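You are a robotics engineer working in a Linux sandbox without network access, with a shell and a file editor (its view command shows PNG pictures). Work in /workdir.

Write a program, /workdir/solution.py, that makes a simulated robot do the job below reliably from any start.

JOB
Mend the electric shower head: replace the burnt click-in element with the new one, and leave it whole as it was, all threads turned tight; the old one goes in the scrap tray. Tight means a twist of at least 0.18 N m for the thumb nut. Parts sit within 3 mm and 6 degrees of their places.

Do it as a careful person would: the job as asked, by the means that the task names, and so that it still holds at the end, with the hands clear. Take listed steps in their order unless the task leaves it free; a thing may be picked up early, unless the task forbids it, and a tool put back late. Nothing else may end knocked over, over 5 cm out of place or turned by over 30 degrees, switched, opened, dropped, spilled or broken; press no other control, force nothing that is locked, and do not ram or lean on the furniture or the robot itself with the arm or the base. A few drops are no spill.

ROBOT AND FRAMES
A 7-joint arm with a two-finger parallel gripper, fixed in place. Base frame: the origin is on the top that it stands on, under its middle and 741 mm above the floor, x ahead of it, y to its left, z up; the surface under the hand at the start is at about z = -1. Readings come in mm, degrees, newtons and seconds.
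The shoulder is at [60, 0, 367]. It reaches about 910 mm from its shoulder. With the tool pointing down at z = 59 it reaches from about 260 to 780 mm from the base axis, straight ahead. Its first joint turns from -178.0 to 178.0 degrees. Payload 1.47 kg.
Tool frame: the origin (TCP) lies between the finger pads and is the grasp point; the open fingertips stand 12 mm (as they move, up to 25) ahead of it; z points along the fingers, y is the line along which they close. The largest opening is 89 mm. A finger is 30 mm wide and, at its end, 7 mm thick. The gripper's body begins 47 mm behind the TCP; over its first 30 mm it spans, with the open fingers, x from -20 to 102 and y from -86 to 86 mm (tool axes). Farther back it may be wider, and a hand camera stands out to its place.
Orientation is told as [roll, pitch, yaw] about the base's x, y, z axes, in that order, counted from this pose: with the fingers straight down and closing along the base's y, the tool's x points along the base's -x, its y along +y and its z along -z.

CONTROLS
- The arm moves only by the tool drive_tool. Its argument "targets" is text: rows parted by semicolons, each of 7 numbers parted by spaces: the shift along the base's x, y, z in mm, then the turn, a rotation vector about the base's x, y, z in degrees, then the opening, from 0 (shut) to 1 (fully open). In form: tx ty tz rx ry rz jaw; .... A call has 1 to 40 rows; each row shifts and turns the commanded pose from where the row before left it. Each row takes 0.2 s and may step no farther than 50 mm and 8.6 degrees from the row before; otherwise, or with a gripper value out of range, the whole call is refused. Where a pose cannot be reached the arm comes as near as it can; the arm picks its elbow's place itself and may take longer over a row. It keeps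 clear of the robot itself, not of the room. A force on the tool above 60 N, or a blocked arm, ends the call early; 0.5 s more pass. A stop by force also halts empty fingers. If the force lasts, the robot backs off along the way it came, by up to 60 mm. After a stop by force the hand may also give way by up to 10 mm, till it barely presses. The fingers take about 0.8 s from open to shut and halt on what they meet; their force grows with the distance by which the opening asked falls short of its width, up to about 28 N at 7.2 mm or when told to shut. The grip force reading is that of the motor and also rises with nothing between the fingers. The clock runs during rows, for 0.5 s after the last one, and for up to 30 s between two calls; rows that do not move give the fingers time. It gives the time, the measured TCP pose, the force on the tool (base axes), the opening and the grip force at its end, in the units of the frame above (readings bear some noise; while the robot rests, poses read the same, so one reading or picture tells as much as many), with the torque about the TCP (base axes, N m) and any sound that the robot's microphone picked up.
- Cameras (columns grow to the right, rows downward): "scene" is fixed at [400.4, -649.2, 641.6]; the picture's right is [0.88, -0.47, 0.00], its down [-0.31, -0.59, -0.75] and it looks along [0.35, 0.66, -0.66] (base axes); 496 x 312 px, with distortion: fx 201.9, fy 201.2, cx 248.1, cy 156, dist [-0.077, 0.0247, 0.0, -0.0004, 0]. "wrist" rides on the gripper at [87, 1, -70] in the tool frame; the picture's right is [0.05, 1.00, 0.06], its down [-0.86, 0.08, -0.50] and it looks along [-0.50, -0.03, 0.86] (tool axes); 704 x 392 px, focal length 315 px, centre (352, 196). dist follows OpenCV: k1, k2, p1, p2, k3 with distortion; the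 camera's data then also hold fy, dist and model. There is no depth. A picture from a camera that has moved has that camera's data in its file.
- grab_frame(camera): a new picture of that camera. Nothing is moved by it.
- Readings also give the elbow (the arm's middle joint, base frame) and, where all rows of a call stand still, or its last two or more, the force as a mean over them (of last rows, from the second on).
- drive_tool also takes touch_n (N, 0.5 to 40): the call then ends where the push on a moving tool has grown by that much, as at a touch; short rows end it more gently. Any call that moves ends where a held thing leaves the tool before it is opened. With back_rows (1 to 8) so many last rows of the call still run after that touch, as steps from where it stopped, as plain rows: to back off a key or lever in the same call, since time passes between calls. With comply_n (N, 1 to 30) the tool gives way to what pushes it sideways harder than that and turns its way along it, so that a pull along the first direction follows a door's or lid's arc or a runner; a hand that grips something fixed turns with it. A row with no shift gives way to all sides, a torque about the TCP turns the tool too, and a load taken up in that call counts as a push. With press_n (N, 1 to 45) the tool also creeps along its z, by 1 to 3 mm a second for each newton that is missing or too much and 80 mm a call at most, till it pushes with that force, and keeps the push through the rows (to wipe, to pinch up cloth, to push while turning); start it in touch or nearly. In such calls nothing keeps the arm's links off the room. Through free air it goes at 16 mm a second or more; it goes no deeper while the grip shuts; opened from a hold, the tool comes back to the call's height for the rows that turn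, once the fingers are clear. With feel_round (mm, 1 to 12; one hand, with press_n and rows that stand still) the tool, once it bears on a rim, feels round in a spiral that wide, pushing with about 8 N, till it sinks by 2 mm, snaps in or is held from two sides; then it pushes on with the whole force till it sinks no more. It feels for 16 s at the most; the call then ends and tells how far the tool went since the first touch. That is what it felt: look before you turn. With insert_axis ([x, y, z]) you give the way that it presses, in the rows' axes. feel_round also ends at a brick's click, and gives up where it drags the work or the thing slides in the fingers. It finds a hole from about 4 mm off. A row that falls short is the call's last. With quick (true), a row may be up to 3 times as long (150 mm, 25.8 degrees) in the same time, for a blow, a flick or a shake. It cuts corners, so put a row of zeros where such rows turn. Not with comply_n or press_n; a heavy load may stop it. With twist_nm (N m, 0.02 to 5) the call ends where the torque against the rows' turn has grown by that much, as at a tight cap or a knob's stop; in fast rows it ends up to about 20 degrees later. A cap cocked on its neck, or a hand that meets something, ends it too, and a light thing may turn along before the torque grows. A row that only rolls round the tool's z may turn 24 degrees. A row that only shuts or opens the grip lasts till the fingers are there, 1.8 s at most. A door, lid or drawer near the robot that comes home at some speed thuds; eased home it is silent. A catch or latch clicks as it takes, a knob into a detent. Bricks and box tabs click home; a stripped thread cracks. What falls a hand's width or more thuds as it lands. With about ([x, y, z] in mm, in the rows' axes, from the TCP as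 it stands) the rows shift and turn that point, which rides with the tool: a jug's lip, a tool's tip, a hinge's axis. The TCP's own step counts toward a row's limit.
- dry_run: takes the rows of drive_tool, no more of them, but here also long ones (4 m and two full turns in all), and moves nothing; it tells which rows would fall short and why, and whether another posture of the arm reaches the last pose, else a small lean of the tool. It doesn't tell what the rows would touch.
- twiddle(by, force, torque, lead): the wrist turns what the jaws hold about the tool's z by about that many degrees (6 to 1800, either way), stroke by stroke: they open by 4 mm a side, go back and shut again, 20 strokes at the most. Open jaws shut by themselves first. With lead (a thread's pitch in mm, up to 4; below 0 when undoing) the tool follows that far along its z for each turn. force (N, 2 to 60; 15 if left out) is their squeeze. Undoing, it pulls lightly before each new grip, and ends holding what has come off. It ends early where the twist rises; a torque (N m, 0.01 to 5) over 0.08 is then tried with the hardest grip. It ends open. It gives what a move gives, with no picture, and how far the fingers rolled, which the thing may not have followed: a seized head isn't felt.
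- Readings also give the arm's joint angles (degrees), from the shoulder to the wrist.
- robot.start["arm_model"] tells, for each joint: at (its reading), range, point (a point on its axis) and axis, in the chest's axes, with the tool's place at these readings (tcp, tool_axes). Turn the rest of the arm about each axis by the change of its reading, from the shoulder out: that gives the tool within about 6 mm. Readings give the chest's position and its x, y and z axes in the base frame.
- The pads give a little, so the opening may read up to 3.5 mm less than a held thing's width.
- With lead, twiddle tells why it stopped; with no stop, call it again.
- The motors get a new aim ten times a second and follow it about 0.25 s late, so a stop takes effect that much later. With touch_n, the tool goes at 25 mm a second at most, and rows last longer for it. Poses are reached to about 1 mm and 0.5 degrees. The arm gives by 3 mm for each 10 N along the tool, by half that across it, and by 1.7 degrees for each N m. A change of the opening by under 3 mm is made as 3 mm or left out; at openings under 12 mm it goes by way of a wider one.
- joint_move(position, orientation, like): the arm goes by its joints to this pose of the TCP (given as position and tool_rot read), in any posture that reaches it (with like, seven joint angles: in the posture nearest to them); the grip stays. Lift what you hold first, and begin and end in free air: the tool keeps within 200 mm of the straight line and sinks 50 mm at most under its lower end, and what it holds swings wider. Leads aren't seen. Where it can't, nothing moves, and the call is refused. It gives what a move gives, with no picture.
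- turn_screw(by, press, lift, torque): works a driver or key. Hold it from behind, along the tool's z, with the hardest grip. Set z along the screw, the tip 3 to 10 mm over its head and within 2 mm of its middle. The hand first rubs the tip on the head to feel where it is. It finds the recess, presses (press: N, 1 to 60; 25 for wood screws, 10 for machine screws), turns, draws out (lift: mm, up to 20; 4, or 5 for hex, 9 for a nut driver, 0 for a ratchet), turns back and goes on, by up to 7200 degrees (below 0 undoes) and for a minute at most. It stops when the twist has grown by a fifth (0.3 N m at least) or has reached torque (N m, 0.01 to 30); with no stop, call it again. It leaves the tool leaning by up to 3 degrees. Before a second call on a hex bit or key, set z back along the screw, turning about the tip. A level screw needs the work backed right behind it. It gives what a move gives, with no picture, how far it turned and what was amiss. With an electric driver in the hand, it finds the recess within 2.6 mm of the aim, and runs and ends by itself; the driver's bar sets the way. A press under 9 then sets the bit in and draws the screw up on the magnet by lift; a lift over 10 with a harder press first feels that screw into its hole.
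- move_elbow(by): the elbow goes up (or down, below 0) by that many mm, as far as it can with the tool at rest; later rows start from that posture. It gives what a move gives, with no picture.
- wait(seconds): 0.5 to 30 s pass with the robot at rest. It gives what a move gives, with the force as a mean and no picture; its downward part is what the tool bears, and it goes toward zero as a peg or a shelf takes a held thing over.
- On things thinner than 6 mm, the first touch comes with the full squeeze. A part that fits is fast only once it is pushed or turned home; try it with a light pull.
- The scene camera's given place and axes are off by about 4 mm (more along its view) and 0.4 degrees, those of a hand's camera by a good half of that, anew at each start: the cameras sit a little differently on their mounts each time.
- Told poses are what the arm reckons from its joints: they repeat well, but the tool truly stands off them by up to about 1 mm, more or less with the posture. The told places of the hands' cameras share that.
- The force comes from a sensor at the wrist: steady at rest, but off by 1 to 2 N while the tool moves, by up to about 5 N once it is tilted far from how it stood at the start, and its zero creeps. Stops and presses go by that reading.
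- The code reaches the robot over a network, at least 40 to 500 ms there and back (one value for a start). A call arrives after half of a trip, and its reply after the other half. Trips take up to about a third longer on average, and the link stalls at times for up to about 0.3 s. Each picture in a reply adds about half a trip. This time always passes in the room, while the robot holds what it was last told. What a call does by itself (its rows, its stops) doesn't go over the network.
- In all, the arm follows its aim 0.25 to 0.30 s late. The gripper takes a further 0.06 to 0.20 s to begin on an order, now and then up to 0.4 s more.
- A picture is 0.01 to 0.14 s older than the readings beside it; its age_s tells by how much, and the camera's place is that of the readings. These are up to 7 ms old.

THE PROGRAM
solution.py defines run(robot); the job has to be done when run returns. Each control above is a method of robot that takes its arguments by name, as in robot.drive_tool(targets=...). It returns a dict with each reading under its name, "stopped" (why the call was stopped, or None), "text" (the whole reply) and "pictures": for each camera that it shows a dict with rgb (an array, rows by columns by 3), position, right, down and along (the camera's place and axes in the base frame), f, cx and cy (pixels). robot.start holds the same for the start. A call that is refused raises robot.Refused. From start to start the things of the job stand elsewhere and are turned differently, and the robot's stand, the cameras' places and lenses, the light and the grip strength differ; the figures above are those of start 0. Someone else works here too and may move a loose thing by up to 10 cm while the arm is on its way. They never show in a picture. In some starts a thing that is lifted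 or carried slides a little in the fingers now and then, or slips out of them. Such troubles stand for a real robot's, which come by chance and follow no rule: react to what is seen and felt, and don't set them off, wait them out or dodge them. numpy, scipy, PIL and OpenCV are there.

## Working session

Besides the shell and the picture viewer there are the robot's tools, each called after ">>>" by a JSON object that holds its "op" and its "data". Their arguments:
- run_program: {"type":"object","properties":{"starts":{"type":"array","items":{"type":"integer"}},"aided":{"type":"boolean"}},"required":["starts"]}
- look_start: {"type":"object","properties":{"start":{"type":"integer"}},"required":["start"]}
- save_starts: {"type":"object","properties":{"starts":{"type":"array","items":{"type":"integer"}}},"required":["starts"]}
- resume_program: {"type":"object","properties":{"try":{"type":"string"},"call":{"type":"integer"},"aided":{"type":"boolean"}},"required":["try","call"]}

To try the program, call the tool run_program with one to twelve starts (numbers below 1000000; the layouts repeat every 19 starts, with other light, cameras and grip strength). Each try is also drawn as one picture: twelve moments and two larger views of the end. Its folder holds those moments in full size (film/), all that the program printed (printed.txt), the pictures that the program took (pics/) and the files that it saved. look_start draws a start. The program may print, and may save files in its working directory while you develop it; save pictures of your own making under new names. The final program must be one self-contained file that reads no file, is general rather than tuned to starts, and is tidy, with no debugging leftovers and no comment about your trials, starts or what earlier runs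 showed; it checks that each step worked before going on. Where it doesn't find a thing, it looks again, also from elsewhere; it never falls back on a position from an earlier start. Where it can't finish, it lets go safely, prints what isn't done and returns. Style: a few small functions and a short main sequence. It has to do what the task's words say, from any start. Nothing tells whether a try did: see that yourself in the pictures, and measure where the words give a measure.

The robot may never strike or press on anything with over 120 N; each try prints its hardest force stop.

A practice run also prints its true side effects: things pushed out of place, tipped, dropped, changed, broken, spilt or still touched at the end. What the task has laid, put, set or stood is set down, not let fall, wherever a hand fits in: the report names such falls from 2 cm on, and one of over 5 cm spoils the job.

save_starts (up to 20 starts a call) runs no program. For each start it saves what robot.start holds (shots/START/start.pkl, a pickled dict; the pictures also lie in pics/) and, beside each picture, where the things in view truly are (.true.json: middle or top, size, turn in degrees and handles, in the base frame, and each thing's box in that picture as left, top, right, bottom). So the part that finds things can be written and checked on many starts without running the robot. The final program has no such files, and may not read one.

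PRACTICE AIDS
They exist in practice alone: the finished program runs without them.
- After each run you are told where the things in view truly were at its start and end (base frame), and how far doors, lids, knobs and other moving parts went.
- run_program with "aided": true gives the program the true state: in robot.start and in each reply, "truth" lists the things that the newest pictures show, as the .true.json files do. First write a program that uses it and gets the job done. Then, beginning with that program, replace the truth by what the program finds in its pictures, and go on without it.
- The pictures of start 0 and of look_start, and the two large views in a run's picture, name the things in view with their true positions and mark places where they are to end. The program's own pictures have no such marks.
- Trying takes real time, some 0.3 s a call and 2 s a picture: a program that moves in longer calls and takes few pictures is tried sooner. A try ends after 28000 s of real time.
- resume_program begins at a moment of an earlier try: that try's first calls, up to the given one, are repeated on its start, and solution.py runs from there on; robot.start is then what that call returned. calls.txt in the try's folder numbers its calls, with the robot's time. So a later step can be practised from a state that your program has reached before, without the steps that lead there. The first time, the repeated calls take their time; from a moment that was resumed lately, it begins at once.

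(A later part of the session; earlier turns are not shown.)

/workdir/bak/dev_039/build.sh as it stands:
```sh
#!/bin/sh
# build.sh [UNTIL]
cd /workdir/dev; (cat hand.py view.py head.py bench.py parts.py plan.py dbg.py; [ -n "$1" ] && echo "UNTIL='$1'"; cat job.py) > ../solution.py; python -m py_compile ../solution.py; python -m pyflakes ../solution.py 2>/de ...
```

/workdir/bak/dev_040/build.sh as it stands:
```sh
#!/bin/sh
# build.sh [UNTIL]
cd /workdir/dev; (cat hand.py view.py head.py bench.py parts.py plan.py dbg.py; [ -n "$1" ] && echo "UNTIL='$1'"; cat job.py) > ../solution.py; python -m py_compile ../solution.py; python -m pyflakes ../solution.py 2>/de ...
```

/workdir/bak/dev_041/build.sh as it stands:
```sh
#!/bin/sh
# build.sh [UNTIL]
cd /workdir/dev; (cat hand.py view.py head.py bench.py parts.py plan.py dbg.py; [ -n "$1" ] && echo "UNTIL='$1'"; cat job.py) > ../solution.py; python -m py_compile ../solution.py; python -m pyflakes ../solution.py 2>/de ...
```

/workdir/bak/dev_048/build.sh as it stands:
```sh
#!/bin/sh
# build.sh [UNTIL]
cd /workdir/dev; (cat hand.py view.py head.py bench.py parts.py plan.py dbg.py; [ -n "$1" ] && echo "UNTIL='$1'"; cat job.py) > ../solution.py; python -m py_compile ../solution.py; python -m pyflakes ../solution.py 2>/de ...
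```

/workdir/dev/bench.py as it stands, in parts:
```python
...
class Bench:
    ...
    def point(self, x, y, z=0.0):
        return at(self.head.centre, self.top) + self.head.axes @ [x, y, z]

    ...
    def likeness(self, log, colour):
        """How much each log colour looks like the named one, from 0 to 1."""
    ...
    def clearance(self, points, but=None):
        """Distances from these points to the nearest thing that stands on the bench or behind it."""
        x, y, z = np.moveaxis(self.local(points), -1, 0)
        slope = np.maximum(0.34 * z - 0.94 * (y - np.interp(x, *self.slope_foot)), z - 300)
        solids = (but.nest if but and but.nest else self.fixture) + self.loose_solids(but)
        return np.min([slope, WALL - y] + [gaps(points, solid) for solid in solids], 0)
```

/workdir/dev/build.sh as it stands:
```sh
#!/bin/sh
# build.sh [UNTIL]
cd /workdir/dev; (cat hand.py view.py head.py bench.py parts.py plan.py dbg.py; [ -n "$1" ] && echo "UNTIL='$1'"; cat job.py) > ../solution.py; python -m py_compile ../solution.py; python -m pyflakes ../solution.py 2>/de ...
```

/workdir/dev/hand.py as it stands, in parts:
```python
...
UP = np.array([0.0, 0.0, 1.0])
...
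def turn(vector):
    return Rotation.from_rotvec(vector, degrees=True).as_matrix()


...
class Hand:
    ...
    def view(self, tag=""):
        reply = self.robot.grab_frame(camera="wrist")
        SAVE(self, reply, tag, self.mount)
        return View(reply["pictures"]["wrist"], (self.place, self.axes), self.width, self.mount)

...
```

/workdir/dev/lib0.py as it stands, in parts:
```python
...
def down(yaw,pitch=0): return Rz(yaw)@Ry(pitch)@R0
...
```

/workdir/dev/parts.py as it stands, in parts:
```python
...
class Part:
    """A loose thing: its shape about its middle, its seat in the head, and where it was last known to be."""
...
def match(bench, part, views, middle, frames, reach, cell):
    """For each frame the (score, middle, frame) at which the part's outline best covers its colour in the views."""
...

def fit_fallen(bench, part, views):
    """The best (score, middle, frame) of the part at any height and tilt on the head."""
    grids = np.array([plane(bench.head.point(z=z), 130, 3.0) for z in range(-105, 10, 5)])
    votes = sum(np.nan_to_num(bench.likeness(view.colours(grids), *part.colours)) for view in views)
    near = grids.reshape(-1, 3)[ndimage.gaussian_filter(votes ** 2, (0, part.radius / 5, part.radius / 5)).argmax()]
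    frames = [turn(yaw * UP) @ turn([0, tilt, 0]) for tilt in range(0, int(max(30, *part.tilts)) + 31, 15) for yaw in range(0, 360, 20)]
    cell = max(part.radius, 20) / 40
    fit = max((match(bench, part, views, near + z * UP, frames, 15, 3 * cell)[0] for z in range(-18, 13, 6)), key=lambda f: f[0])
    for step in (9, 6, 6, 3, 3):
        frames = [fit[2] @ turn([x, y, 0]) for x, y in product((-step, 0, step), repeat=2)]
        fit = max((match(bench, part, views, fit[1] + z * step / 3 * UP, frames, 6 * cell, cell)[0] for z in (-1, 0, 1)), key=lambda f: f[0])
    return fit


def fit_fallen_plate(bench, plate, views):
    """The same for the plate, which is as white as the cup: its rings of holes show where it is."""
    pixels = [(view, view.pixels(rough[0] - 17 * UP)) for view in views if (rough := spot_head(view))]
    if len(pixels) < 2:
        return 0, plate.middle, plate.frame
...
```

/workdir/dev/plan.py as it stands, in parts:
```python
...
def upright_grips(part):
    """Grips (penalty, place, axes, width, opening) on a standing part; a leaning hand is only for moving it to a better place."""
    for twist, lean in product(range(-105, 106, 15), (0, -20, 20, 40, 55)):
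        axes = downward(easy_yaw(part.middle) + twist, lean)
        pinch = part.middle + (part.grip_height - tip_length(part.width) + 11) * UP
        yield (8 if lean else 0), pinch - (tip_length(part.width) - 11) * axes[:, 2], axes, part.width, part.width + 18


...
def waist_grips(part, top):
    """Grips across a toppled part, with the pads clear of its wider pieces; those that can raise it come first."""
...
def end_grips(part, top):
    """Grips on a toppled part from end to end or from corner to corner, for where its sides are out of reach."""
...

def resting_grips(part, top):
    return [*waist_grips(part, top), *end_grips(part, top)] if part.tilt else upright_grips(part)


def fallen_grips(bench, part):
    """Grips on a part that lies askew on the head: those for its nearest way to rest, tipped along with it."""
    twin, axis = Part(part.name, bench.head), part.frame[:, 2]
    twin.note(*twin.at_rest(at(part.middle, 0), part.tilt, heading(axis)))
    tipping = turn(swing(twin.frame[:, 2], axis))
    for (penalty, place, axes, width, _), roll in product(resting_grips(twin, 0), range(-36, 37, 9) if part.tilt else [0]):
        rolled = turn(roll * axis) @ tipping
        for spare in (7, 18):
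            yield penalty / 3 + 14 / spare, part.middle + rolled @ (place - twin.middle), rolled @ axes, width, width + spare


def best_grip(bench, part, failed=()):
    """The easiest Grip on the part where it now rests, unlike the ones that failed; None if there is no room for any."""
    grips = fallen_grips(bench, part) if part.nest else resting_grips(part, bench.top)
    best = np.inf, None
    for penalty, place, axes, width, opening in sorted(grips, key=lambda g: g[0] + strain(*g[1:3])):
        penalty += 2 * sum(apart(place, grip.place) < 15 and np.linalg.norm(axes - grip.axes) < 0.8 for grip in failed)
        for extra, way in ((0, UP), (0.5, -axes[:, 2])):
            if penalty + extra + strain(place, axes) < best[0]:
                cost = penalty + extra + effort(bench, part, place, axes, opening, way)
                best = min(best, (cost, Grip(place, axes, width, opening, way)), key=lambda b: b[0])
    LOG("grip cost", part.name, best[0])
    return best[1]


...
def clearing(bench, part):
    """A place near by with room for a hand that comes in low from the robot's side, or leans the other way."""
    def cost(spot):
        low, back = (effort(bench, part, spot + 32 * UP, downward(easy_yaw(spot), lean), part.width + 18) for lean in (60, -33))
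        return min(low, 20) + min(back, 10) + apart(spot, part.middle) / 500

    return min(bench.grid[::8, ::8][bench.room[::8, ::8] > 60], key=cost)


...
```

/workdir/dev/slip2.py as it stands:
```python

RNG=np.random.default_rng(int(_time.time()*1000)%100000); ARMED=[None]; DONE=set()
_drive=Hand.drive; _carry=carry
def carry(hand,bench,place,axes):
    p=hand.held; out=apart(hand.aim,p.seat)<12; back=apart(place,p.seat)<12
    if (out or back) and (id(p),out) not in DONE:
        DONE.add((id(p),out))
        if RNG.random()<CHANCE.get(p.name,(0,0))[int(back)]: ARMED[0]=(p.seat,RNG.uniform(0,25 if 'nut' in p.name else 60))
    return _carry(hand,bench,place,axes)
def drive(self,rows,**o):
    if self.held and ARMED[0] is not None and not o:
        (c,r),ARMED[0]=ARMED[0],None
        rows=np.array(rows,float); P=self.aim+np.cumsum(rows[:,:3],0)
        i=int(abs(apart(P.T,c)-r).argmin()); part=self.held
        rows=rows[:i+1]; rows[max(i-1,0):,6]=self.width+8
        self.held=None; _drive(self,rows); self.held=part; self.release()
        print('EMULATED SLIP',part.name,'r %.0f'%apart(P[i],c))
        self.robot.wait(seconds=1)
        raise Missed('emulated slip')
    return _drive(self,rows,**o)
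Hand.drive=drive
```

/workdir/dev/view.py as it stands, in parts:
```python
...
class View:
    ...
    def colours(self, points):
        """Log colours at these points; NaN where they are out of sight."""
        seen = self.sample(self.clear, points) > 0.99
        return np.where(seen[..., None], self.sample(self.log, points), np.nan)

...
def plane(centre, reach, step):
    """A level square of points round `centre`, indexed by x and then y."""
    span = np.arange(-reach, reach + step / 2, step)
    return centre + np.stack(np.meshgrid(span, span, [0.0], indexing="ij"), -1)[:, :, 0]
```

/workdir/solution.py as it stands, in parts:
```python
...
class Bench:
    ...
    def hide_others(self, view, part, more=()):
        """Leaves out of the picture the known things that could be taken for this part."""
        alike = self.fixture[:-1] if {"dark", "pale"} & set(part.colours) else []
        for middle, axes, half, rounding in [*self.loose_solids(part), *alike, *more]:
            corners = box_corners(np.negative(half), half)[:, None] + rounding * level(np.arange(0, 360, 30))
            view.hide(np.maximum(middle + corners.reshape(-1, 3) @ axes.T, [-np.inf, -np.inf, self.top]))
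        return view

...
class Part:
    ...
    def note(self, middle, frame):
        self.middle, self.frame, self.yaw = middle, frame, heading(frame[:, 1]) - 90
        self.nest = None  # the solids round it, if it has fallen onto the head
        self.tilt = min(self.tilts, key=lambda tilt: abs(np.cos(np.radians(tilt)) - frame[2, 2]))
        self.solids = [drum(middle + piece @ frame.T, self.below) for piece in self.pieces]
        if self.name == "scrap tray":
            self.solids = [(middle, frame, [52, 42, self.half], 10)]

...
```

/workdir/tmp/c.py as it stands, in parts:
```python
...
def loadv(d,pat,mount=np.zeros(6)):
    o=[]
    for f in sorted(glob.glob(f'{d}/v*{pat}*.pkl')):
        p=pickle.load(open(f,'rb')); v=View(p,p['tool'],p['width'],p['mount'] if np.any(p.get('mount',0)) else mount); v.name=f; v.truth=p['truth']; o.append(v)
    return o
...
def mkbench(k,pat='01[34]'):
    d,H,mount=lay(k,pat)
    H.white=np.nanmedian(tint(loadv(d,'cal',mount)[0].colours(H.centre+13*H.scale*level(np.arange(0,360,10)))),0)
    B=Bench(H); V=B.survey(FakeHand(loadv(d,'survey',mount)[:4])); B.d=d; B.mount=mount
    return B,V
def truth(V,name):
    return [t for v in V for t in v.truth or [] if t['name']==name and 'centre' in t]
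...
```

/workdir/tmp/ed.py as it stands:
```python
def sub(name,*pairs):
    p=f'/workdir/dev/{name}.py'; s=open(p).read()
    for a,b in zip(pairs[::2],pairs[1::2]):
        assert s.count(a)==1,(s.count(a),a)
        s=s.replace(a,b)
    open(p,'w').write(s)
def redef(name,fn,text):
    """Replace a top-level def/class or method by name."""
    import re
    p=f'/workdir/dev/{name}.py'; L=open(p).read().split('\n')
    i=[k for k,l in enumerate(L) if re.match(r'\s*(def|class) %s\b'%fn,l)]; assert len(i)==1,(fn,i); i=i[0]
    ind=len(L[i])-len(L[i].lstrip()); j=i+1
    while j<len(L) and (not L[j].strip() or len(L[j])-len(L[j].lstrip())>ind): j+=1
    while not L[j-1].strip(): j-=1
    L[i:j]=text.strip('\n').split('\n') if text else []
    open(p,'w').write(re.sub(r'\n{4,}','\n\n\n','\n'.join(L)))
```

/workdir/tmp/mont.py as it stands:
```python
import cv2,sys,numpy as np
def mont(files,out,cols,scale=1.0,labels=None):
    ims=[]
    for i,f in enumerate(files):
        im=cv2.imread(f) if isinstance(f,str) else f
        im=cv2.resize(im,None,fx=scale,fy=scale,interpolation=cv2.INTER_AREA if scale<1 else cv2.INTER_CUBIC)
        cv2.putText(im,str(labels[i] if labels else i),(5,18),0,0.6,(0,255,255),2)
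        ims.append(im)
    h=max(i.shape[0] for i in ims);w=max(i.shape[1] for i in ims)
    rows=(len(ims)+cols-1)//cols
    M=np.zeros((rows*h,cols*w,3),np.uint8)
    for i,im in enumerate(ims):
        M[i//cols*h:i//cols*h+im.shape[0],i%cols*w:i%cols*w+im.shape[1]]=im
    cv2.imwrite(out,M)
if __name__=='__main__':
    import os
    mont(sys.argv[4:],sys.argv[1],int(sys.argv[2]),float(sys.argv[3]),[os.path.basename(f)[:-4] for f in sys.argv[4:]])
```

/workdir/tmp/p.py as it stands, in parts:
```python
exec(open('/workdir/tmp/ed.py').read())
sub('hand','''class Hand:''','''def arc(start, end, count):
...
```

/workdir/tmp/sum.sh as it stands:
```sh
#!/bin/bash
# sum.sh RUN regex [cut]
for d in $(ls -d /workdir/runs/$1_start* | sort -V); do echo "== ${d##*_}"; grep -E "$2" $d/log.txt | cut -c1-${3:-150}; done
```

```bash
cd /workdir; grep -v "^  m" runs/049_start4/log.txt | awk '/EMULATED/{f=1} f' | cut -c1-170 | grep -v "^wide\|^rough\|^fits" | head -50
```

```text
EMULATED SLIP restrictor r 14
Trying again: emulated slip
SEEN 30 restrictor 1.00 [ 449.06 -257.6   122.12] tilt 177 way -130 from last 14.5 err [ 0.06  0.4  11.12] yaw 174.0 tilt 0
grip cost restrictor 4.38
drop cost restrictor 28.49
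set down restrictor 16.47
SHOT 31 parked restrictor true-thought [  0.09 -14.02  -0.6 ] yaw -140.0 tilt 90
SEEN 33 restrictor 0.70 [564.66 -13.23   9.91] tilt 42 way 102 from last 20.4 err [-12.34  -2.23 -28.09] yaw -140.0 tilt 90
SEEN 36 restrictor 0.80 [580.16 -26.98  16.09] tilt 90 way -78 from last 30.2 err [  3.16 -15.98 -21.91] yaw -140.0 tilt 90
SEEN 39 restrictor 0.80 [581.82 -27.11  16.09] tilt 90 way -93 from last 30.5 err [  4.82 -16.11 -21.91] yaw -140.0 tilt 90
SEEN 43 restrictor 0.45 [ 555.56 -105.1   120.98] tilt 45 way 100 from last 110.2
SEEN 48 restrictor 0.80 [581.02 -27.51  16.09] tilt 90 way -83 from last 30.8 err [  4.02 -16.51 -21.91] yaw -140.0 tilt 90
SEEN 53 restrictor 0.79 [578.6  -25.43  16.09] tilt 90 way -69 from last 28.5 err [  1.6  -14.43 -21.91] yaw -140.0 tilt 90
REFUSED
grip cost restrictor 4.18
SEEN 57 restrictor 0.26 [574.82 -23.11  16.09] tilt 90 way -93 from last 8.1 err [ -2.18 -12.11 -21.91] yaw -140.0 tilt 90
Trying again: the restrictor has moved
SEEN 60 restrictor 0.75 [574.57 -16.11  16.09] tilt 90 way -50 from last 13.2 err [ -2.43  -5.11 -21.91] yaw -140.0 tilt 90
SEEN 63 restrictor 0.80 [581.57 -25.86  16.09] tilt 90 way -95 from last 1.3 err [  4.57 -14.86 -21.91] yaw -140.0 tilt 90
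SEEN 66 restrictor 0.80 [581.82 -26.86  16.09] tilt 90 way -94 from last 0.2 err [  4.82 -15.86 -21.91] yaw -140.0 tilt 90
SEEN 70 restrictor 0.47 [ 555.06 -104.1   120.98] tilt 48 way 104 from last 81.5
SEEN 75 restrictor 0.80 [581.02 -27.76  16.09] tilt 90 way -80 from last 1.0 err [  4.02 -16.76 -21.91] yaw -140.0 tilt 90
SEEN 80 restrictor 0.77 [576.85 -22.43  16.09] tilt 90 way -66 from last 6.8 err [ -0.15 -11.43 -21.91] yaw -140.0 tilt 90
REFUSED
grip cost restrictor 4.79
SEEN 84 restrictor 0.81 [573.82 -18.86  16.09] tilt 90 way -94 from last 11.3 err [ -3.18  -7.86 -21.91] yaw -140.0 tilt 90
Trying again: the restrictor has moved
SEEN 87 restrictor 0.79 [579.32 -23.86  16.09] tilt 90 way -73 from last 3.9 err [  2.32 -12.86 -21.91] yaw -140.0 tilt 90
SEEN 90 restrictor 0.80 [582.07 -26.11  16.09] tilt 90 way -95 from last 0.8 err [  5.07 -15.11 -21.91] yaw -140.0 tilt 90
SEEN 93 restrictor 0.80 [581.32 -26.61  16.09] tilt 90 way -93 from last 0.6 err [  4.32 -15.61 -21.91] yaw -140.0 tilt 90
SEEN 97 restrictor 0.46 [ 555.06 -104.1   120.98] tilt 48 way 104 from last 81.7
SEEN 102 restrictor 0.80 [582.02 -28.26  16.09] tilt 90 way -84 from last 1.4 err [  5.02 -17.26 -21.91] yaw -140.0 tilt 90
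SEEN 107 restrictor 0.79 [578.35 -25.18  16.09] tilt 90 way -67 from last 3.9 err [  1.35 -14.18 -21.91] yaw -140.0 tilt 90
REFUSED
grip cost restrictor 6.17
SEEN 111 restrictor 0.28 [574.32 -24.61  16.09] tilt 90 way -93 from last 7.3 err [ -2.68 -13.61 -21.91] yaw -140.0 tilt 90
Trying again: the restrictor has moved
SEEN 114 restrictor 0.75 [574.82 -16.36  16.09] tilt 90 way -51 from last 12.1 err [ -2.18  -5.36 -21.91] yaw -140.0 tilt 90
SEEN 117 restrictor 0.80 [582.07 -25.86  16.09] tilt 90 way -98 from last 1.1 err [  5.07 -14.86 -21.91] yaw -140.0 tilt 90
SEEN 120 restrictor 0.80 [581.57 -26.61  16.09] tilt 90 way -93 from last 0.2 err [  4.57 -15.61 -21.91] yaw -140.0 tilt 90
SEEN 124 restrictor 0.45 [ 555.06 -104.1   120.98] tilt 45 way 100 from last 81.8
SEEN 129 restrictor 0.80 [581.52 -27.76  16.09] tilt 90 way -83 from last 1.2 err [  4.52 -16.76 -21.91] yaw -140.0 tilt 90
SEEN 134 restrictor 0.79 [578.1  -30.18  16.09] tilt 90 way -67 from last 4.8 err [  1.1  -19.18 -21.91] yaw -140.0 tilt 90
REFUSED
grip cost restrictor 6.42
shove cost 8.63 0.24
Trying again: there was no room to grip the restrictor
SEEN 140 restrictor 0.95 [ 418.07 -142.41   16.09] tilt 90 way -113 from last 176.9 err [3.07 8.59 0.09] yaw 160.0 tilt 90
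grip cost restrictor 10.89
SEEN 141 restrictor 0.82 [ 418.07 -141.41   16.09] tilt 90 way -113 from last 1.0 err [3.07 9.59 0.09] yaw 160.0 tilt 90
```

```bash
cd /workdir; grep -B1 "set down thumb" runs/049_start4/log.txt | cut -c1-90
cat > tmp/e.py <<'EOF'
exec(open('/workdir/tmp/ed.py').read())
sub('plan','''    return min(bench.grid[::8, ::8][bench.room[::8, ::8] > 60], key=cost)''',
'''    spots = bench.grid[::8, ::8]
    return min(spots[np.minimum(bench.room[::8, ::8], bench.clearance(spots, part)) > 60], key=cost)''',
'''def resting_grips(part, top):
    return [*waist_grips(part, top), *end_grips(part, top)] if part.tilt else upright_grips(part)


''','',
'''    for (penalty, place, axes, width, _), roll in product(resting_grips(twin, 0), range(-36, 37, 9) if part.tilt else [0]):
''','''    grips = product(waist_grips(twin, 0), range(-36, 37, 9)) if part.tilt else product(upright_grips(twin), [0])
    for (penalty, place, axes, width, _), roll in grips:
''',
'''    grips = fallen_grips(bench, part) if part.nest else resting_grips(part, bench.top)
''','''    if part.nest:
        grips = fallen_grips(bench, part)
    else:
        grips = chain(waist_grips(part, bench.top), end_grips(part, bench.top)) if part.tilt else upright_grips(part)
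''')
redef('parts','fit_fallen','''
def fit_fallen(bench, part, views):
    """The best (score, middle, frame) of the part at any height and tilt on the head; upright rather than upside down."""
    def best(middle, heights, frames, reach, cell):
        fits = [fit for z in heights for fit in match(bench, part, views, middle + z * UP, frames, reach, cell)]
        return max(fits, key=lambda fit: fit[0] + 0.015 * fit[2][2, 2])

    grids = np.array([plane(bench.head.point(z=z), 130, 3.0) for z in range(-105, 10, 5)])
    votes = sum(np.nan_to_num(bench.likeness(view.colours(grids), *part.colours)) for view in views)
    near = grids.reshape(-1, 3)[ndimage.gaussian_filter(votes ** 2, (0, part.radius / 5, part.radius / 5)).argmax()]
    tilts, cell = range(0, int(max(30, *part.tilts)) + 31, 15), max(part.radius, 20) / 40
    frames = [turn(yaw * UP) @ turn([0, tilt, 0]) for tilt in tilts for yaw in range(0, 360, 20)]
    score, middle, frame = best(near, range(-18, 13, 6), frames, 15, 3 * cell)
    for step in (9, 6, 6, 3, 3):
        frames = [frame @ turn([x, y, 0]) for x, y in product((-step, 0, step), repeat=2)]
        score, middle, frame = best(middle, (-step / 3, 0, step / 3), frames, 6 * cell, cell)
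    return score, middle, frame
''')
EOF
python tmp/e.py; sh dev/build.sh; grep -n "SEEN.*restrictor.* 1[0-9][0-9]\.[0-9]*\]" runs/049_start*/log.txt | grep err | cut -c1-170 | head
```

```text
  m t 237.1 n 17 touch=1.5 p 577.4 2.9 30.9 d 0.7 0.1 0.0 tw 3 ln 0 F 0.1 0.1 0.1 Tz 0.0 w
set down thumb nut -1.52
--
  m t 328.6 n 17 touch=1.5 p 288.2 -188.8 30.7 d -0.0 0.6 0.0 tw -70 ln 0 F 0.1 -0.1 -0.5 
set down thumb nut -1.72
--
  m t 428.6 n 17 touch=1.5 p 651.9 -31.1 32.1 d -0.1 -0.3 0.0 tw -6 ln 0 F 0.3 -0.2 0.1 Tz
set down thumb nut -0.72
1537 ../solution.py
runs/049_start12/log.txt:270:SEEN 40 restrictor 1.00 [401.23 243.48 104.32] tilt 174 way 180 from last 13.7 err [0.23 0.48 9.32] yaw 6.0 tilt 0
runs/049_start15/log.txt:273:SEEN 34 restrictor 0.02 [345.27  73.87 136.44] tilt 49 way -172 from last 153.4 err [-11.73  49.87 130.44] yaw -95.0 tilt 38
runs/049_start3/log.txt:235:SEEN 30 restrictor 1.00 [ 219.52 -393.74  111.92] tilt 177 way 40 from last 23.2 err [ 0.52  0.26 10.92] yaw -91.0 tilt 0
runs/049_start4/log.txt:243:SEEN 30 restrictor 1.00 [ 449.06 -257.6   122.12] tilt 177 way -130 from last 14.5 err [ 0.06  0.4  11.12] yaw 174.0 tilt 0
runs/049_start9/log.txt:263:SEEN 30 restrictor 0.99 [508.76  45.91 102.62] tilt 171 way 40 from last 11.6 err [-0.24 -0.09 11.62] yaw 11.0 tilt 5
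```

```bash
cd /workdir
cat > tmp/t60.py <<'EOF'
exec(open('/workdir/tmp/c.py').read())
for k in (3,4,9,12):
    B,V=mkbench(k,'049'); H=B.head
    vs=loadv(B.d,'head_restrictor',B.mount)[:3]
    p=Part('restrictor',H)
    t0=time.time(); s,m,f=fit_fallen(B,p,vs)
    t=truth(vs,[x['name'] for x in vs[0].truth if 'restr' in x['name']][0])[0]
    print(k,round(float(s),3),m-t['centre'],round(np.degrees(np.arccos(f[2,2]))),t['tilt'],round(time.time()-t0,1))
EOF
python tmp/t60.py
```

```text
3 0.999 [1.02 0.26 0.92] 4 0 8.8
4 0.998 [-0.44 -0.1   0.12] 4 0 8.8
9 0.759 [-112.74   39.41  -62.14] 48 5 8.3
12 0.781 [-134.27  -22.52   -1.74] 33 0 8.3
```

```bash
cd /workdir; cat > tmp/t60.py <<'EOF'
exec(open('/workdir/tmp/c.py').read())
for k in (9,12):
    B,V=mkbench(k,'049'); H=B.head
    tray=Part('scrap tray',H); t=truth(V,[x['name'] for v in V for x in v.truth if 'tray' in x['name']][0])[0]
    tray.note(np.array(t['centre'],float),turn(t['yaw']*UP)); B.parts.add(tray)
    p=Part('restrictor',H)
    vs=[B.hide_others(v,p) for v in loadv(B.d,'head_restrictor',B.mount)[:3]]
    s,m,f=fit_fallen(B,p,vs)
    t=truth(vs,[x['name'] for x in vs[0].truth if 'restr' in x['name']][0])[0]
    print(k,round(float(s),3),m-t['centre'],round(np.degrees(np.arccos(f[2,2]))),t['tilt'])
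EOF
python tmp/t60.py; cat tmp/drops.sh
sh dev/build.sh tighten; (echo 'CHANCE={"spray plate":(0.45,0.45),"thumb nut":(0.15,0.15),"burnt element":(0.3,0),"new element":(0,0.3)}'; cat dev/slip2.py) >> solution.py
```

```text
9 0.994 [0.76 0.91 1.62] 7 5
12 0.998 [-0.77  0.48 -0.68] 6 0
for f in runs/$1_start*/log.txt; do echo "= ${f:14:3}"; awk '/^STEP/{n=0} /EMULATED/{n=1; c=0} n&&/EMULATED|^SEEN|grip cost|Trying|set down|Error/&&!/emulated/{ if(c++<'${2:-7}'){sub(/\[[^]]*\] tilt/,"t"); sub(/from last [0-9.]*/,""); sub(/yaw [-0-9.]*/,""); sub(/Trying again: the/,"!"); sub(/EMULATED SLIP/,"\n>"); gsub(/ +/," "); gsub(/(SEEN [0-9]+|grip cost|set down) [a-z ]+/,substr($0,1,1)=="S"?"S"$2" ":substr($0,1,1)" "); printf "%s | ",$0}} /^Stopped/{print substr($0,1,60)}' $f; done | grep -v '^$'
1538 ../solution.py
```

>>> {"op": "run_program", "data": {"starts": [0,2,3,4,7,8,9,10], "aided": true}}

```text
start 0: the program ran to its end; ended at 1143 s after 576 calls; force stops 0; side effects: none; picture: runs/050_start0/film.png
truly, at the start (base frame, mm): spray plate middle [458.0, 193.0, 113.0], turned 14.0 degrees; new element middle [572.0, -3.0, 12.0], turned -66.0 degrees; thumb nut middle [475.0, 124.0, 108.0], turned 142.0 degrees; thumb nut middle [518.0, 274.0, 108.0], turned 14.0 degrees; thumb nut middle [367.0, 237.0, 108.0], turned -135.0 degrees; scrap tray top [270.0, 131.0, 3.0], turned 17.0 degrees; leaflet middle [485.0, 507.0, 129.0], turned 20.0 degrees; scrap tray middle [270.0, 131.0, 14.0], turned 17.0 degrees
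truly, at the end (base frame, mm): spray plate middle [458.0, 194.0, 112.0], turned 14.0 degrees; thumb nut middle [475.0, 124.0, 108.0], turned -46.0 degrees; thumb nut middle [367.0, 237.0, 108.0], turned -172.0 degrees; burnt click-in element middle [270.0, 132.0, 28.0], turned 0.0 degrees; scrap tray top [270.0, 131.0, 3.0], turned 17.0 degrees; scrap tray middle [270.0, 131.0, 14.0], turned 17.0 degrees; leaflet middle [485.0, 507.0, 129.0], turned 20.0 degrees

start 2: the program ran to its end; ended at 1211 s after 569 calls; force stops 0; side effects: none; picture: runs/050_start2/film.png
truly, at the start (base frame, mm): spray plate middle [426.0, 252.0, 115.0], turned 9.0 degrees; new element middle [604.0, 306.0, 6.0], turned 29.0 degrees; thumb nut middle [438.0, 175.0, 112.0], turned -84.0 degrees; thumb nut middle [499.0, 336.0, 111.0], turned -31.0 degrees; thumb nut middle [329.0, 308.0, 110.0], turned 9.0 degrees; scrap tray top [266.0, 329.0, -4.0], turned -2.0 degrees; leaflet middle [362.0, 584.0, 128.0], turned 2.0 degrees; scrap tray middle [266.0, 329.0, 7.0], turned -2.0 degrees
truly, at the end (base frame, mm): spray plate middle [426.0, 251.0, 115.0], turned 9.0 degrees; thumb nut middle [438.0, 175.0, 110.0], turned 32.0 degrees; thumb nut middle [329.0, 308.0, 110.0], turned 138.0 degrees; burnt click-in element middle [265.0, 333.0, 24.0], turned 90.0 degrees; scrap tray top [266.0, 329.0, -4.0], turned -2.0 degrees; scrap tray middle [266.0, 329.0, 7.0], turned -2.0 degrees; leaflet middle [362.0, 584.0, 128.0], turned 2.0 degrees

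start 3: the program ran to its end; ended at 593 s after 268 calls; force stops 0; side effects: none; picture: runs/050_start3/film.png
truly, at the start (base frame, mm): spray plate middle [199.0, -395.0, 111.0], turned -87.0 degrees; new element middle [181.0, -527.0, 5.0], turned 147.0 degrees; thumb nut middle [124.0, -399.0, 105.0], turned -87.0 degrees; thumb nut middle [272.0, -473.0, 105.0], turned -87.0 degrees; thumb nut middle [262.0, -308.0, 107.0], turned -65.0 degrees; scrap tray top [206.0, -120.0, -5.0], turned -79.0 degrees; leaflet middle [493.0, -436.0, 131.0], turned -99.0 degrees; scrap tray middle [206.0, -120.0, 5.0], turned -79.0 degrees
truly, at the end (base frame, mm): coil spacer middle [220.0, -394.0, 77.0], turned -87.0 degrees; heating chamber middle [123.0, -218.0, 20.0], turned -135.0 degrees; strainer disc middle [354.0, -105.0, -2.0], turned -31.0 degrees; flow restrictor middle [85.0, -482.0, 1.0], turned -90.0 degrees; spray plate middle [83.0, -605.0, 13.0], turned -108.0 degrees; new element middle [13.0, -456.0, 18.0], turned -105.0 degrees; thumb nut middle [7.0, -356.0, 2.0], turned -119.0 degrees; thumb nut middle [53.0, -293.0, 2.0], turned -134.0 degrees; thumb nut middle [339.0, -207.0, 2.0], turned 158.0 degrees; burnt click-in element middle [220.0, -394.0, 53.0], turned -87.0 degrees; scrap tray top [206.0, -120.0, -5.0], turned -79.0 degrees; scrap tray middle [206.0, -120.0, 5.0], turned -79.0 degrees

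start 4: the program ran to its end; ended at 1327 s after 611 calls; force stops 0; side effects: none; picture: runs/050_start4/film.png
truly, at the start (base frame, mm): spray plate middle [452.0, -238.0, 121.0], turned 170.0 degrees; new element middle [247.0, -161.0, 13.0], turned 120.0 degrees; thumb nut middle [466.0, -162.0, 117.0], turned 180.0 degrees; thumb nut middle [357.0, -292.0, 117.0], turned -178.0 degrees; thumb nut middle [523.0, -322.0, 116.0], turned 170.0 degrees; scrap tray top [680.0, -212.0, 3.0], turned -164.0 degrees; leaflet middle [429.0, -561.0, 136.0], turned 176.0 degrees
truly, at the end (base frame, mm): coil spacer middle [671.0, -97.0, 4.0], turned 164.0 degrees; heating chamber middle [518.0, 64.0, 37.0], turned -150.0 degrees; strainer disc middle [152.0, -378.0, 6.0], turned 119.0 degrees; flow restrictor middle [256.0, -367.0, 9.0], turned -180.0 degrees; spray plate middle [396.0, 3.0, 21.0], turned -165.0 degrees; new element middle [579.0, -98.0, 27.0], turned 27.0 degrees; thumb nut middle [578.0, 2.0, 10.0], turned -136.0 degrees; thumb nut middle [289.0, -189.0, 10.0], turned 118.0 degrees; thumb nut middle [654.0, -22.0, 10.0], turned 74.0 degrees; burnt click-in element middle [450.0, -214.0, 48.0], turned -11.0 degrees; scrap tray top [680.0, -212.0, 3.0], turned -164.0 degrees; leaflet middle [429.0, -561.0, 136.0], turned 176.0 degrees

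start 7: the program ran to its end; ended at 637 s after 263 calls; force stops 0; side effects: none; picture: runs/050_start7/film.png
truly, at the start (base frame, mm): spray plate middle [594.0, 172.0, 118.0], turned 0.0 degrees; new element middle [813.0, 331.0, 11.0], turned -37.0 degrees; thumb nut middle [593.0, 96.0, 114.0], turned -120.0 degrees; thumb nut middle [678.0, 241.0, 113.0], turned -132.0 degrees; thumb nut middle [510.0, 242.0, 114.0], turned -15.0 degrees; scrap tray top [369.0, 166.0, 1.0], turned -158.0 degrees; scrap tray middle [369.0, 166.0, 11.0], turned -158.0 degrees; leaflet middle [504.0, 488.0, 140.0], turned -2.0 degrees
truly, at the end (base frame, mm): spray plate middle [594.0, 172.0, 118.0], turned 0.0 degrees; new element middle [672.0, -6.0, 24.0], turned -75.0 degrees; thumb nut middle [642.0, -136.0, 8.0], turned -31.0 degrees; thumb nut middle [404.0, 304.0, 8.0], turned -134.0 degrees; thumb nut middle [30.0, 504.0, 10.0], turned 166.0 degrees; scrap tray top [369.0, 166.0, 1.0], turned -158.0 degrees; leaflet middle [504.0, 488.0, 140.0], turned -2.0 degrees

start 8: the program ran to its end; ended at 1416 s after 640 calls; force stops 0; side effects: none; picture: runs/050_start8/film.png
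truly, at the start (base frame, mm): spray plate middle [432.0, -79.0, 116.0], turned -35.0 degrees; new element middle [488.0, -165.0, 7.0], turned 36.0 degrees; thumb nut middle [388.0, -144.0, 112.0], turned 14.0 degrees; thumb nut middle [544.0, -70.0, 112.0], turned 7.0 degrees; thumb nut middle [402.0, 28.0, 112.0], turned -162.0 degrees; scrap tray top [245.0, 37.0, -3.0], turned 151.0 degrees; leaflet middle [596.0, 175.0, 130.0], turned -47.0 degrees; scrap tray middle [245.0, 37.0, 8.0], turned 151.0 degrees
truly, at the end (base frame, mm): spray plate middle [432.0, -79.0, 116.0], turned -35.0 degrees; thumb nut middle [388.0, -144.0, 111.0], turned 8.0 degrees; thumb nut middle [544.0, -70.0, 111.0], turned -11.0 degrees; burnt click-in element middle [268.0, 26.0, 25.0], turned 15.0 degrees; scrap tray top [246.0, 37.0, -3.0], turned 151.0 degrees; scrap tray middle [246.0, 37.0, 8.0], turned 151.0 degrees; leaflet middle [596.0, 175.0, 130.0], turned -47.0 degrees

start 9: the program ran to its end; ended at 1394 s after 624 calls; force stops 0; side effects: none; picture: runs/050_start9/film.png
truly, at the start (base frame, mm): spray plate middle [523.0, 69.0, 110.0], turned -12.0 degrees; new element middle [706.0, 186.0, 11.0], turned 133.0 degrees; thumb nut middle [509.0, 1.0, 106.0], turned 26.0 degrees; thumb nut middle [610.0, 116.0, 106.0], turned -63.0 degrees; thumb nut middle [460.0, 146.0, 105.0], turned -12.0 degrees; scrap tray top [345.0, 117.0, 2.0], turned -2.0 degrees; scrap tray middle [345.0, 117.0, 13.0], turned -2.0 degrees
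truly, at the end (base frame, mm): spray plate middle [522.0, 69.0, 110.0], turned -12.0 degrees; thumb nut middle [509.0, 1.0, 105.0], turned 156.0 degrees; thumb nut middle [610.0, 116.0, 105.0], turned 21.0 degrees; burnt click-in element middle [348.0, 116.0, 27.0], turned 30.0 degrees; scrap tray top [345.0, 117.0, 2.0], turned -2.0 degrees; scrap tray middle [345.0, 117.0, 13.0], turned -2.0 degrees; leaflet middle [570.0, 385.0, 139.0], turned -9.0 degrees

start 10: the program ran to its end; ended at 112 s after 50 calls; force stops 0; side effects: none; picture: runs/050_start10/film.png
truly, at the start (base frame, mm): spray plate middle [575.0, 106.0, 119.0], turned -5.0 degrees; new element middle [865.0, 132.0, 14.0], turned -135.0 degrees; thumb nut middle [569.0, 31.0, 114.0], turned -5.0 degrees; thumb nut middle [663.0, 168.0, 114.0], turned -5.0 degrees; thumb nut middle [498.0, 181.0, 116.0], turned -93.0 degrees; scrap tray top [385.0, 214.0, 4.0], turned 51.0 degrees; scrap tray middle [385.0, 214.0, 15.0], turned 51.0 degrees
truly, at the end (base frame, mm): spray plate middle [575.0, 106.0, 119.0], turned -5.0 degrees; new element middle [920.0, 183.0, 14.0], turned -50.0 degrees; thumb nut middle [569.0, 31.0, 114.0], turned -5.0 degrees; thumb nut middle [663.0, 168.0, 114.0], turned -5.0 degrees; thumb nut middle [498.0, 181.0, 116.0], turned -93.0 degrees; scrap tray top [385.0, 214.0, 4.0], turned 51.0 degrees; leaflet middle [701.0, 419.0, 123.0], turned 0.0 degrees
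```

```bash
cd /workdir; bash tmp/drops.sh 050 6; tmp/sum.sh 050 "Stopped|Error" 120
```

```text
= 0/l
> thumb nut r 30 | S69 0.51 t 7 way -23 err [-40.21 -89.85 -61.14] tilt 0 | S70 0.00 t 0 way 0 err [ 1.84 -240.98 -98.66] tilt 0 | S73 0.99 t 0 way 0 err [-0.16 0.27 -0.66] tilt 0 | g 0.21 | S74 1.00 t 0 way 0 err [-0.16 1.27 -0.66] tilt 0 | = 10/
Stopped: the new element lies where the hand can't get at it
= 2/l
= 3/l
Stopped: there is no way to put the chamber down. Not done: 
= 4/l
> thumb nut r 12 | ! thumb nut was not gripped | S26 0.79 t 7 way -62 err [99.58 78.88 -8.23] tilt 0 | S27 0.00 t 0 way 0 err [ 7.76 86.18 -105.24] tilt 0 | S30 0.98 t 180 way -174 err [-0.49 0.18 0.76] tilt 180 | g 6.24 | 
> thumb nut r 0 | s -3.83 | Stopped: the burnt element could not be brought to its place
= 7/l
> thumb nut r 27 | S28 0.76 t 28 way -59 err [ 214.02 -158.79 94.05] tilt 0 | S31 0.10 t 90 way -4 err [-31.09 -64.11 3.94] tilt 0 | S35 0.74 t 57 way 87 err [-99.98 88.12 4.08] tilt 0 | S39 0.72 t 57 way 90 err [-6.1 84.57 4.08] tilt 0 | S41 0.06 t 90 way -65 err [-5.4 11.21 3.94] tilt 0 | Stopped: the thumb nut could not be brought to its place. No
= 8/l
> thumb nut r 22 | s -5.45 | 
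> spray plate r 24 | S29 1.00 t 0 way 0 err [12.83 17.67 0.14] tilt 0 | g 1.51 | s -1.11 | S32 0.98 t 0 way 0 err [20.99 5.76 0.55] tilt 0 | g 0.23 | = 9/l
> spray plate r 41 | S29 1.00 t 0 way 0 err [ 5.45 18.29 -1.36] tilt 6 | g 1.48 | s 5.71 | S32 0.99 t 0 way 0 err [15.13 13.17 0.63] tilt 0 | g 0.33 | 
== start0
    if name==UNTIL: raise KeyError('until')
KeyError: 'until'
== start2
    if name==UNTIL: raise KeyError('until')
KeyError: 'until'
== start3
Stopped: there is no way to put the chamber down. Not done: open the head, scrap the burnt element, fit the new element,
== start4
Stopped: the burnt element could not be brought to its place. Not done: scrap the burnt element, fit the new element, cl
== start7
Stopped: the thumb nut could not be brought to its place. Not done: open the head, scrap the burnt element, fit the new 
== start8
    if name==UNTIL: raise KeyError('until')
KeyError: 'until'
== start9
    if name==UNTIL: raise KeyError('until')
KeyError: 'until'
== start10
Stopped: the new element lies where the hand can't get at it. Not done: open the head, scrap the burnt element, fit the 
```

```bash
cd /workdir; awk '/STEP stand/{f=1} f' runs/050_start10/log.txt | cut -c1-190 | head -60
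```

```text
STEP stand 77.4
  m t 82.6 n 0 JUMP=0.5/0 p 806.3 132.4 74.6 d 0.3 -0.2 0.2 tw -1 ln 26 F 0.1 0.9 1.0 Tz -0.1 w 88.7 j 10 63 0 72 0 19 1  
rough 0.87 [880.63 146.62  13.58]
  m t 87.2 n 0 JUMP=0.4/0 p 820.6 147.3 74.5 d -0.0 -0.3 0.1 tw -1 ln 26 F 0.0 1.2 0.9 Tz -0.1 w 88.7 j 11 67 0 64 0 23 1  
fits {0: 0.448, 94: 0.621, 32: 0.488}
SEEN 18 new element 0.62 [880.63 146.62  13.58] tilt 94 way -133 from last 21.8 err [-39.37 -36.38  -0.42] yaw -50.0 tilt 95
  m t 93.2 n 0 JUMP=0.8/1 p 728.5 134.6 318.5 d -0.4 -0.3 -0.4 tw -2 ln 36 F 0.3 0.9 1.1 Tz -0.14 w 88.3 j 14 22 -3 106 -2 16 5  
wide new element 0.85 [920.38 182.12  13.58]
  m t 98.8 n 0 JUMP=1.2/2 p 833.4 178.6 106.0 d 0.8 0.5 0.1 tw -1 ln 40 F 0.5 1.0 1.2 Tz -0.16 w 88.7 j 14 65 -1 72 -2 3 3  
rough 0.85 [920.88 182.12  13.58]
  m t 103.9 n 0 JUMP=0.8/1 p 857.4 183.1 123.4 d 0.1 -0.1 -0.7 tw -1 ln 26 F -0.2 0.6 0.9 Tz -0.08 w 88.3 j 13 77 0 38 -1 39 2  
fits {0: 0.607, 94: 0.836, 32: 0.718}
SEEN 21 new element 0.84 [920.88 182.12  13.58] tilt 94 way -133 from last 75.3 err [ 0.88 -0.88 -0.42] yaw -50.0 tilt 95
grip cost new element inf
Stopped: the new element lies where the hand can't get at it. Not done: open the head, scrap the burnt element, fit the new element, close the head, tighten the thumb nuts.
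  m t 112.0 n 5  p 855.5 183.2 288.4 d 0.0 0.0 0.0 tw -1 ln 26 F -0.1 1.1 0.8 Tz -0.11 w 88.7 j 13 71 1 21 -1 62 1 out of reach, approached as far as the arm can: row 5 (row 5: the arm is st
```

```bash
cd /workdir; awk '/STEP out strainer/{f=1} f' runs/050_start3/log.txt | grep -v "JUMP" | cut -c1-150 | tail -42
```

```text
  m t 515.8 n 19 touch=30 p 220.2 -393.2 205.5 d 0.2 0.1 -0.2 tw 0 ln 0 F -0.2 1.1 -0.3 Tz 0.0 w 37.3 j -64 2 -4 136 0 42 0  
drop cost strainer 3.84
  m t 523.3 n 31  p 353.4 -103.8 99.6 d 0.2 1.0 -1.1 tw 8 ln 0 F -0.1 1.2 -0.6 Tz 0.0 w 37.3 j -41 4 20 161 -5 15 -5  
  m t 531.9 n 40 touch=1.5 p 353.6 -105.0 20.9 d 0.2 -1.2 -0.0 tw 9 ln 0 F -0.3 1.0 0.8 Tz 0.0 w 36.7 j -24 25 -1 156 -24 -1 10 TOUCH 40 
set down strainer -0.83
  m t 533.2 n 1  p 353.6 -105.0 20.9 d 0.2 -1.2 -0.0 tw 9 ln 0 F -0.1 1.1 0.2 Tz 0.01 w 53.3 j -24 25 -1 156 -24 -1 10  
  m t 534.5 n 3  p 353.4 -104.7 66.2 d 0.0 -0.9 0.3 tw 9 ln 0 F -0.2 1.1 0.2 Tz 0.0 w 53.3 j -35 13 11 160 -18 9 5  
SHOT 29 parked strainer true-thought [0.54 0.02 0.87] yaw -31.0 tilt 0
STEP out chamber 534.5
  m t 536.0 n 3  p 353.4 -104.2 165.8 d 0.0 -0.4 -0.1 tw 8 ln 0 F -0.3 0.9 0.3 Tz 0.01 w 53.3 j -40 -13 22 160 9 32 -15  
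  m t 538.5 n 2  p 221.3 -392.2 121.0 d 1.3 1.1 0.2 tw -0 ln 0 F -0.2 0.9 0.3 Tz 0.01 w 81.2 j -68 14 0 138 0 27 0  
  m t 540.4 n 6 touch=4 p 220.3 -393.3 93.1 d 0.3 -0.0 0.3 tw 0 ln 0 F -0.1 0.9 0.3 Tz 0.01 w 81.2 j -68 19 0 138 0 23 0  
  m t 541.3 n 1 touch=4 p 220.3 -393.3 93.4 d 0.3 -0.0 0.6 tw 0 ln 0 F -0.2 1.0 0.2 Tz 0.01 w 81.2 j -68 19 0 138 0 23 0  
  m t 543.3 n 1  p 220.2 -393.5 93.5 d 0.2 -0.2 0.7 tw 0 ln 0 F -0.1 0.9 0.4 Tz 0.01 w 56.0 j -68 19 0 138 0 23 0  
  m t 544.2 n 1  p 220.1 -393.4 96.2 d 0.1 -0.1 -0.0 tw 0 ln 0 F -0.1 1.0 -0.4 Tz 0.0 w 56.0 j -68 19 0 138 0 23 0  
  m t 545.1 n 1  p 220.1 -393.2 100.3 d 0.1 0.0 -0.3 tw 0 ln 0 F -0.1 1.0 -0.4 Tz 0.0 w 56.0 j -68 18 0 138 0 24 0  
  m t 549.2 n 17 touch=30 p 220.0 -393.6 165.6 d -0.0 -0.4 0.8 tw 0 ln 0 F -0.1 0.9 -0.4 Tz 0.01 w 56.0 j -67 8 0 138 0 35 0  
drop cost chamber 4.08
  m t 554.0 n 20  p 131.1 -248.3 106.5 d 0.0 0.0 0.0 tw -42 ln 0 F -0.1 1.1 0.2 Tz -0.01 w 0.0 j -76 -6 3 171 1 15 41 stopped in row 19: the held thin
  m t 555.3 n 1  p 131.2 -248.5 106.6 d 0.1 -0.2 0.1 tw -42 ln 0 F -0.1 1.0 0.1 Tz 0.0 w 16.0 j -77 -6 3 171 1 15 42  
Trying again: the part slipped out of the fingers
  m t 556.3 n 1  p 130.6 -247.6 126.4 d -0.5 0.7 -0.1 tw -42 ln 0 F 0.1 1.0 0.3 Tz 0.0 w 16.0 j -76 -13 3 172 2 22 41  
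  m t 559.5 n 1  p 157.1 -287.5 157.2 d 0.1 -0.2 -0.4 tw -3 ln 8 F 0.0 1.1 0.2 Tz 0.01 w 88.7 j -69 -7 -3 155 0 39 2  
rough 1.0 [ 120.31 -220.84   20.45]
fits {0: 0.851, 90: 0.992}
SEEN 32 chamber 0.99 [ 120.31 -220.84   20.45] tilt 90 way 136 from last 29.2 err [0.31 0.16 0.45] yaw -136.0 tilt 90
grip cost chamber 6.27
  m t 568.4 n 1  p 120.1 -221.2 74.9 d -0.3 -0.3 -0.1 tw 31 ln 8 F -0.1 1.1 0.3 Tz 0.02 w 75.6 j -77 2 1 170 -16 15 -16  
SEEN 33 chamber 1.00 [ 120.31 -220.84   20.45] tilt 90 way 136 from last 0.0 err [0.31 0.16 0.45] yaw -136.0 tilt 90
  m t 571.1 n 9 touch=4 p 120.2 -221.3 30.3 d -0.2 -0.4 0.3 tw 31 ln 8 F -0.2 1.1 0.3 Tz 0.02 w 75.6 j -72 17 -9 166 -37 3 0  
  m t 573.2 n 1  p 120.2 -221.2 30.4 d -0.2 -0.3 0.4 tw 31 ln 8 F 0.0 1.1 0.4 Tz 0.02 w 57.6 j -72 17 -9 166 -37 3 0  
  m t 575.0 n 5  p 120.0 -220.3 75.4 d -0.4 0.6 0.4 tw 31 ln 8 F 0.1 1.0 -0.4 Tz 0.01 w 57.6 j -83 2 7 171 -17 15 -16  
drop cost chamber inf
Stopped: there is no way to put the chamber down. Not done: open the head, scrap the burnt element, fit the new element, close the head, tighten the t
  m t 576.3 n 1  p 120.3 -220.8 77.0 d -0.1 0.1 -0.5 tw 31 ln 8 F 0.0 1.0 -0.5 Tz 0.01 w 57.6 j -83 1 7 171 -16 15 -16  
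  m t 577.2 n 1  p 120.1 -220.6 80.1 d -0.3 0.3 0.3 tw 31 ln 8 F -0.1 1.1 -0.4 Tz 0.02 w 57.6 j -83 0 8 171 -14 16 -17  
  m t 578.1 n 1  p 120.2 -220.6 81.8 d -0.2 0.3 -0.4 tw 31 ln 8 F 0.0 1.1 -0.6 Tz 0.02 w 57.6 j -82 -1 8 171 -14 17 -18  
  m t 581.8 n 15 touch=20 p 120.2 -221.0 142.4 d -0.2 -0.1 0.2 tw 31 ln 8 F -0.2 1.1 -0.5 Tz 0.02 w 57.6 j -80 -20 9 171 -1 35 -27  
drop cost chamber inf
  m t 589.2 n 40 touch=2 p 120.8 -221.4 30.2 d 0.4 -0.5 -0.0 tw 31 ln 8 F 0.0 1.0 0.0 Tz 0.02 w 57.2 j -74 17 -8 166 -39 4 2 TOUCH 31 
  m t 590.5 n 1  p 120.5 -220.4 30.3 d 0.1 0.5 0.1 tw 31 ln 8 F -0.2 1.0 0.2 Tz 0.01 w 73.3 j -73 17 -8 166 -40 4 2  
  m t 592.6 n 7  p 120.5 -220.3 300.2 d 0.1 0.6 0.2 tw 31 ln 7 F 0.0 1.0 0.5 Tz 0.0 w 73.3 j -86 -45 13 157 5 74 -35  
```

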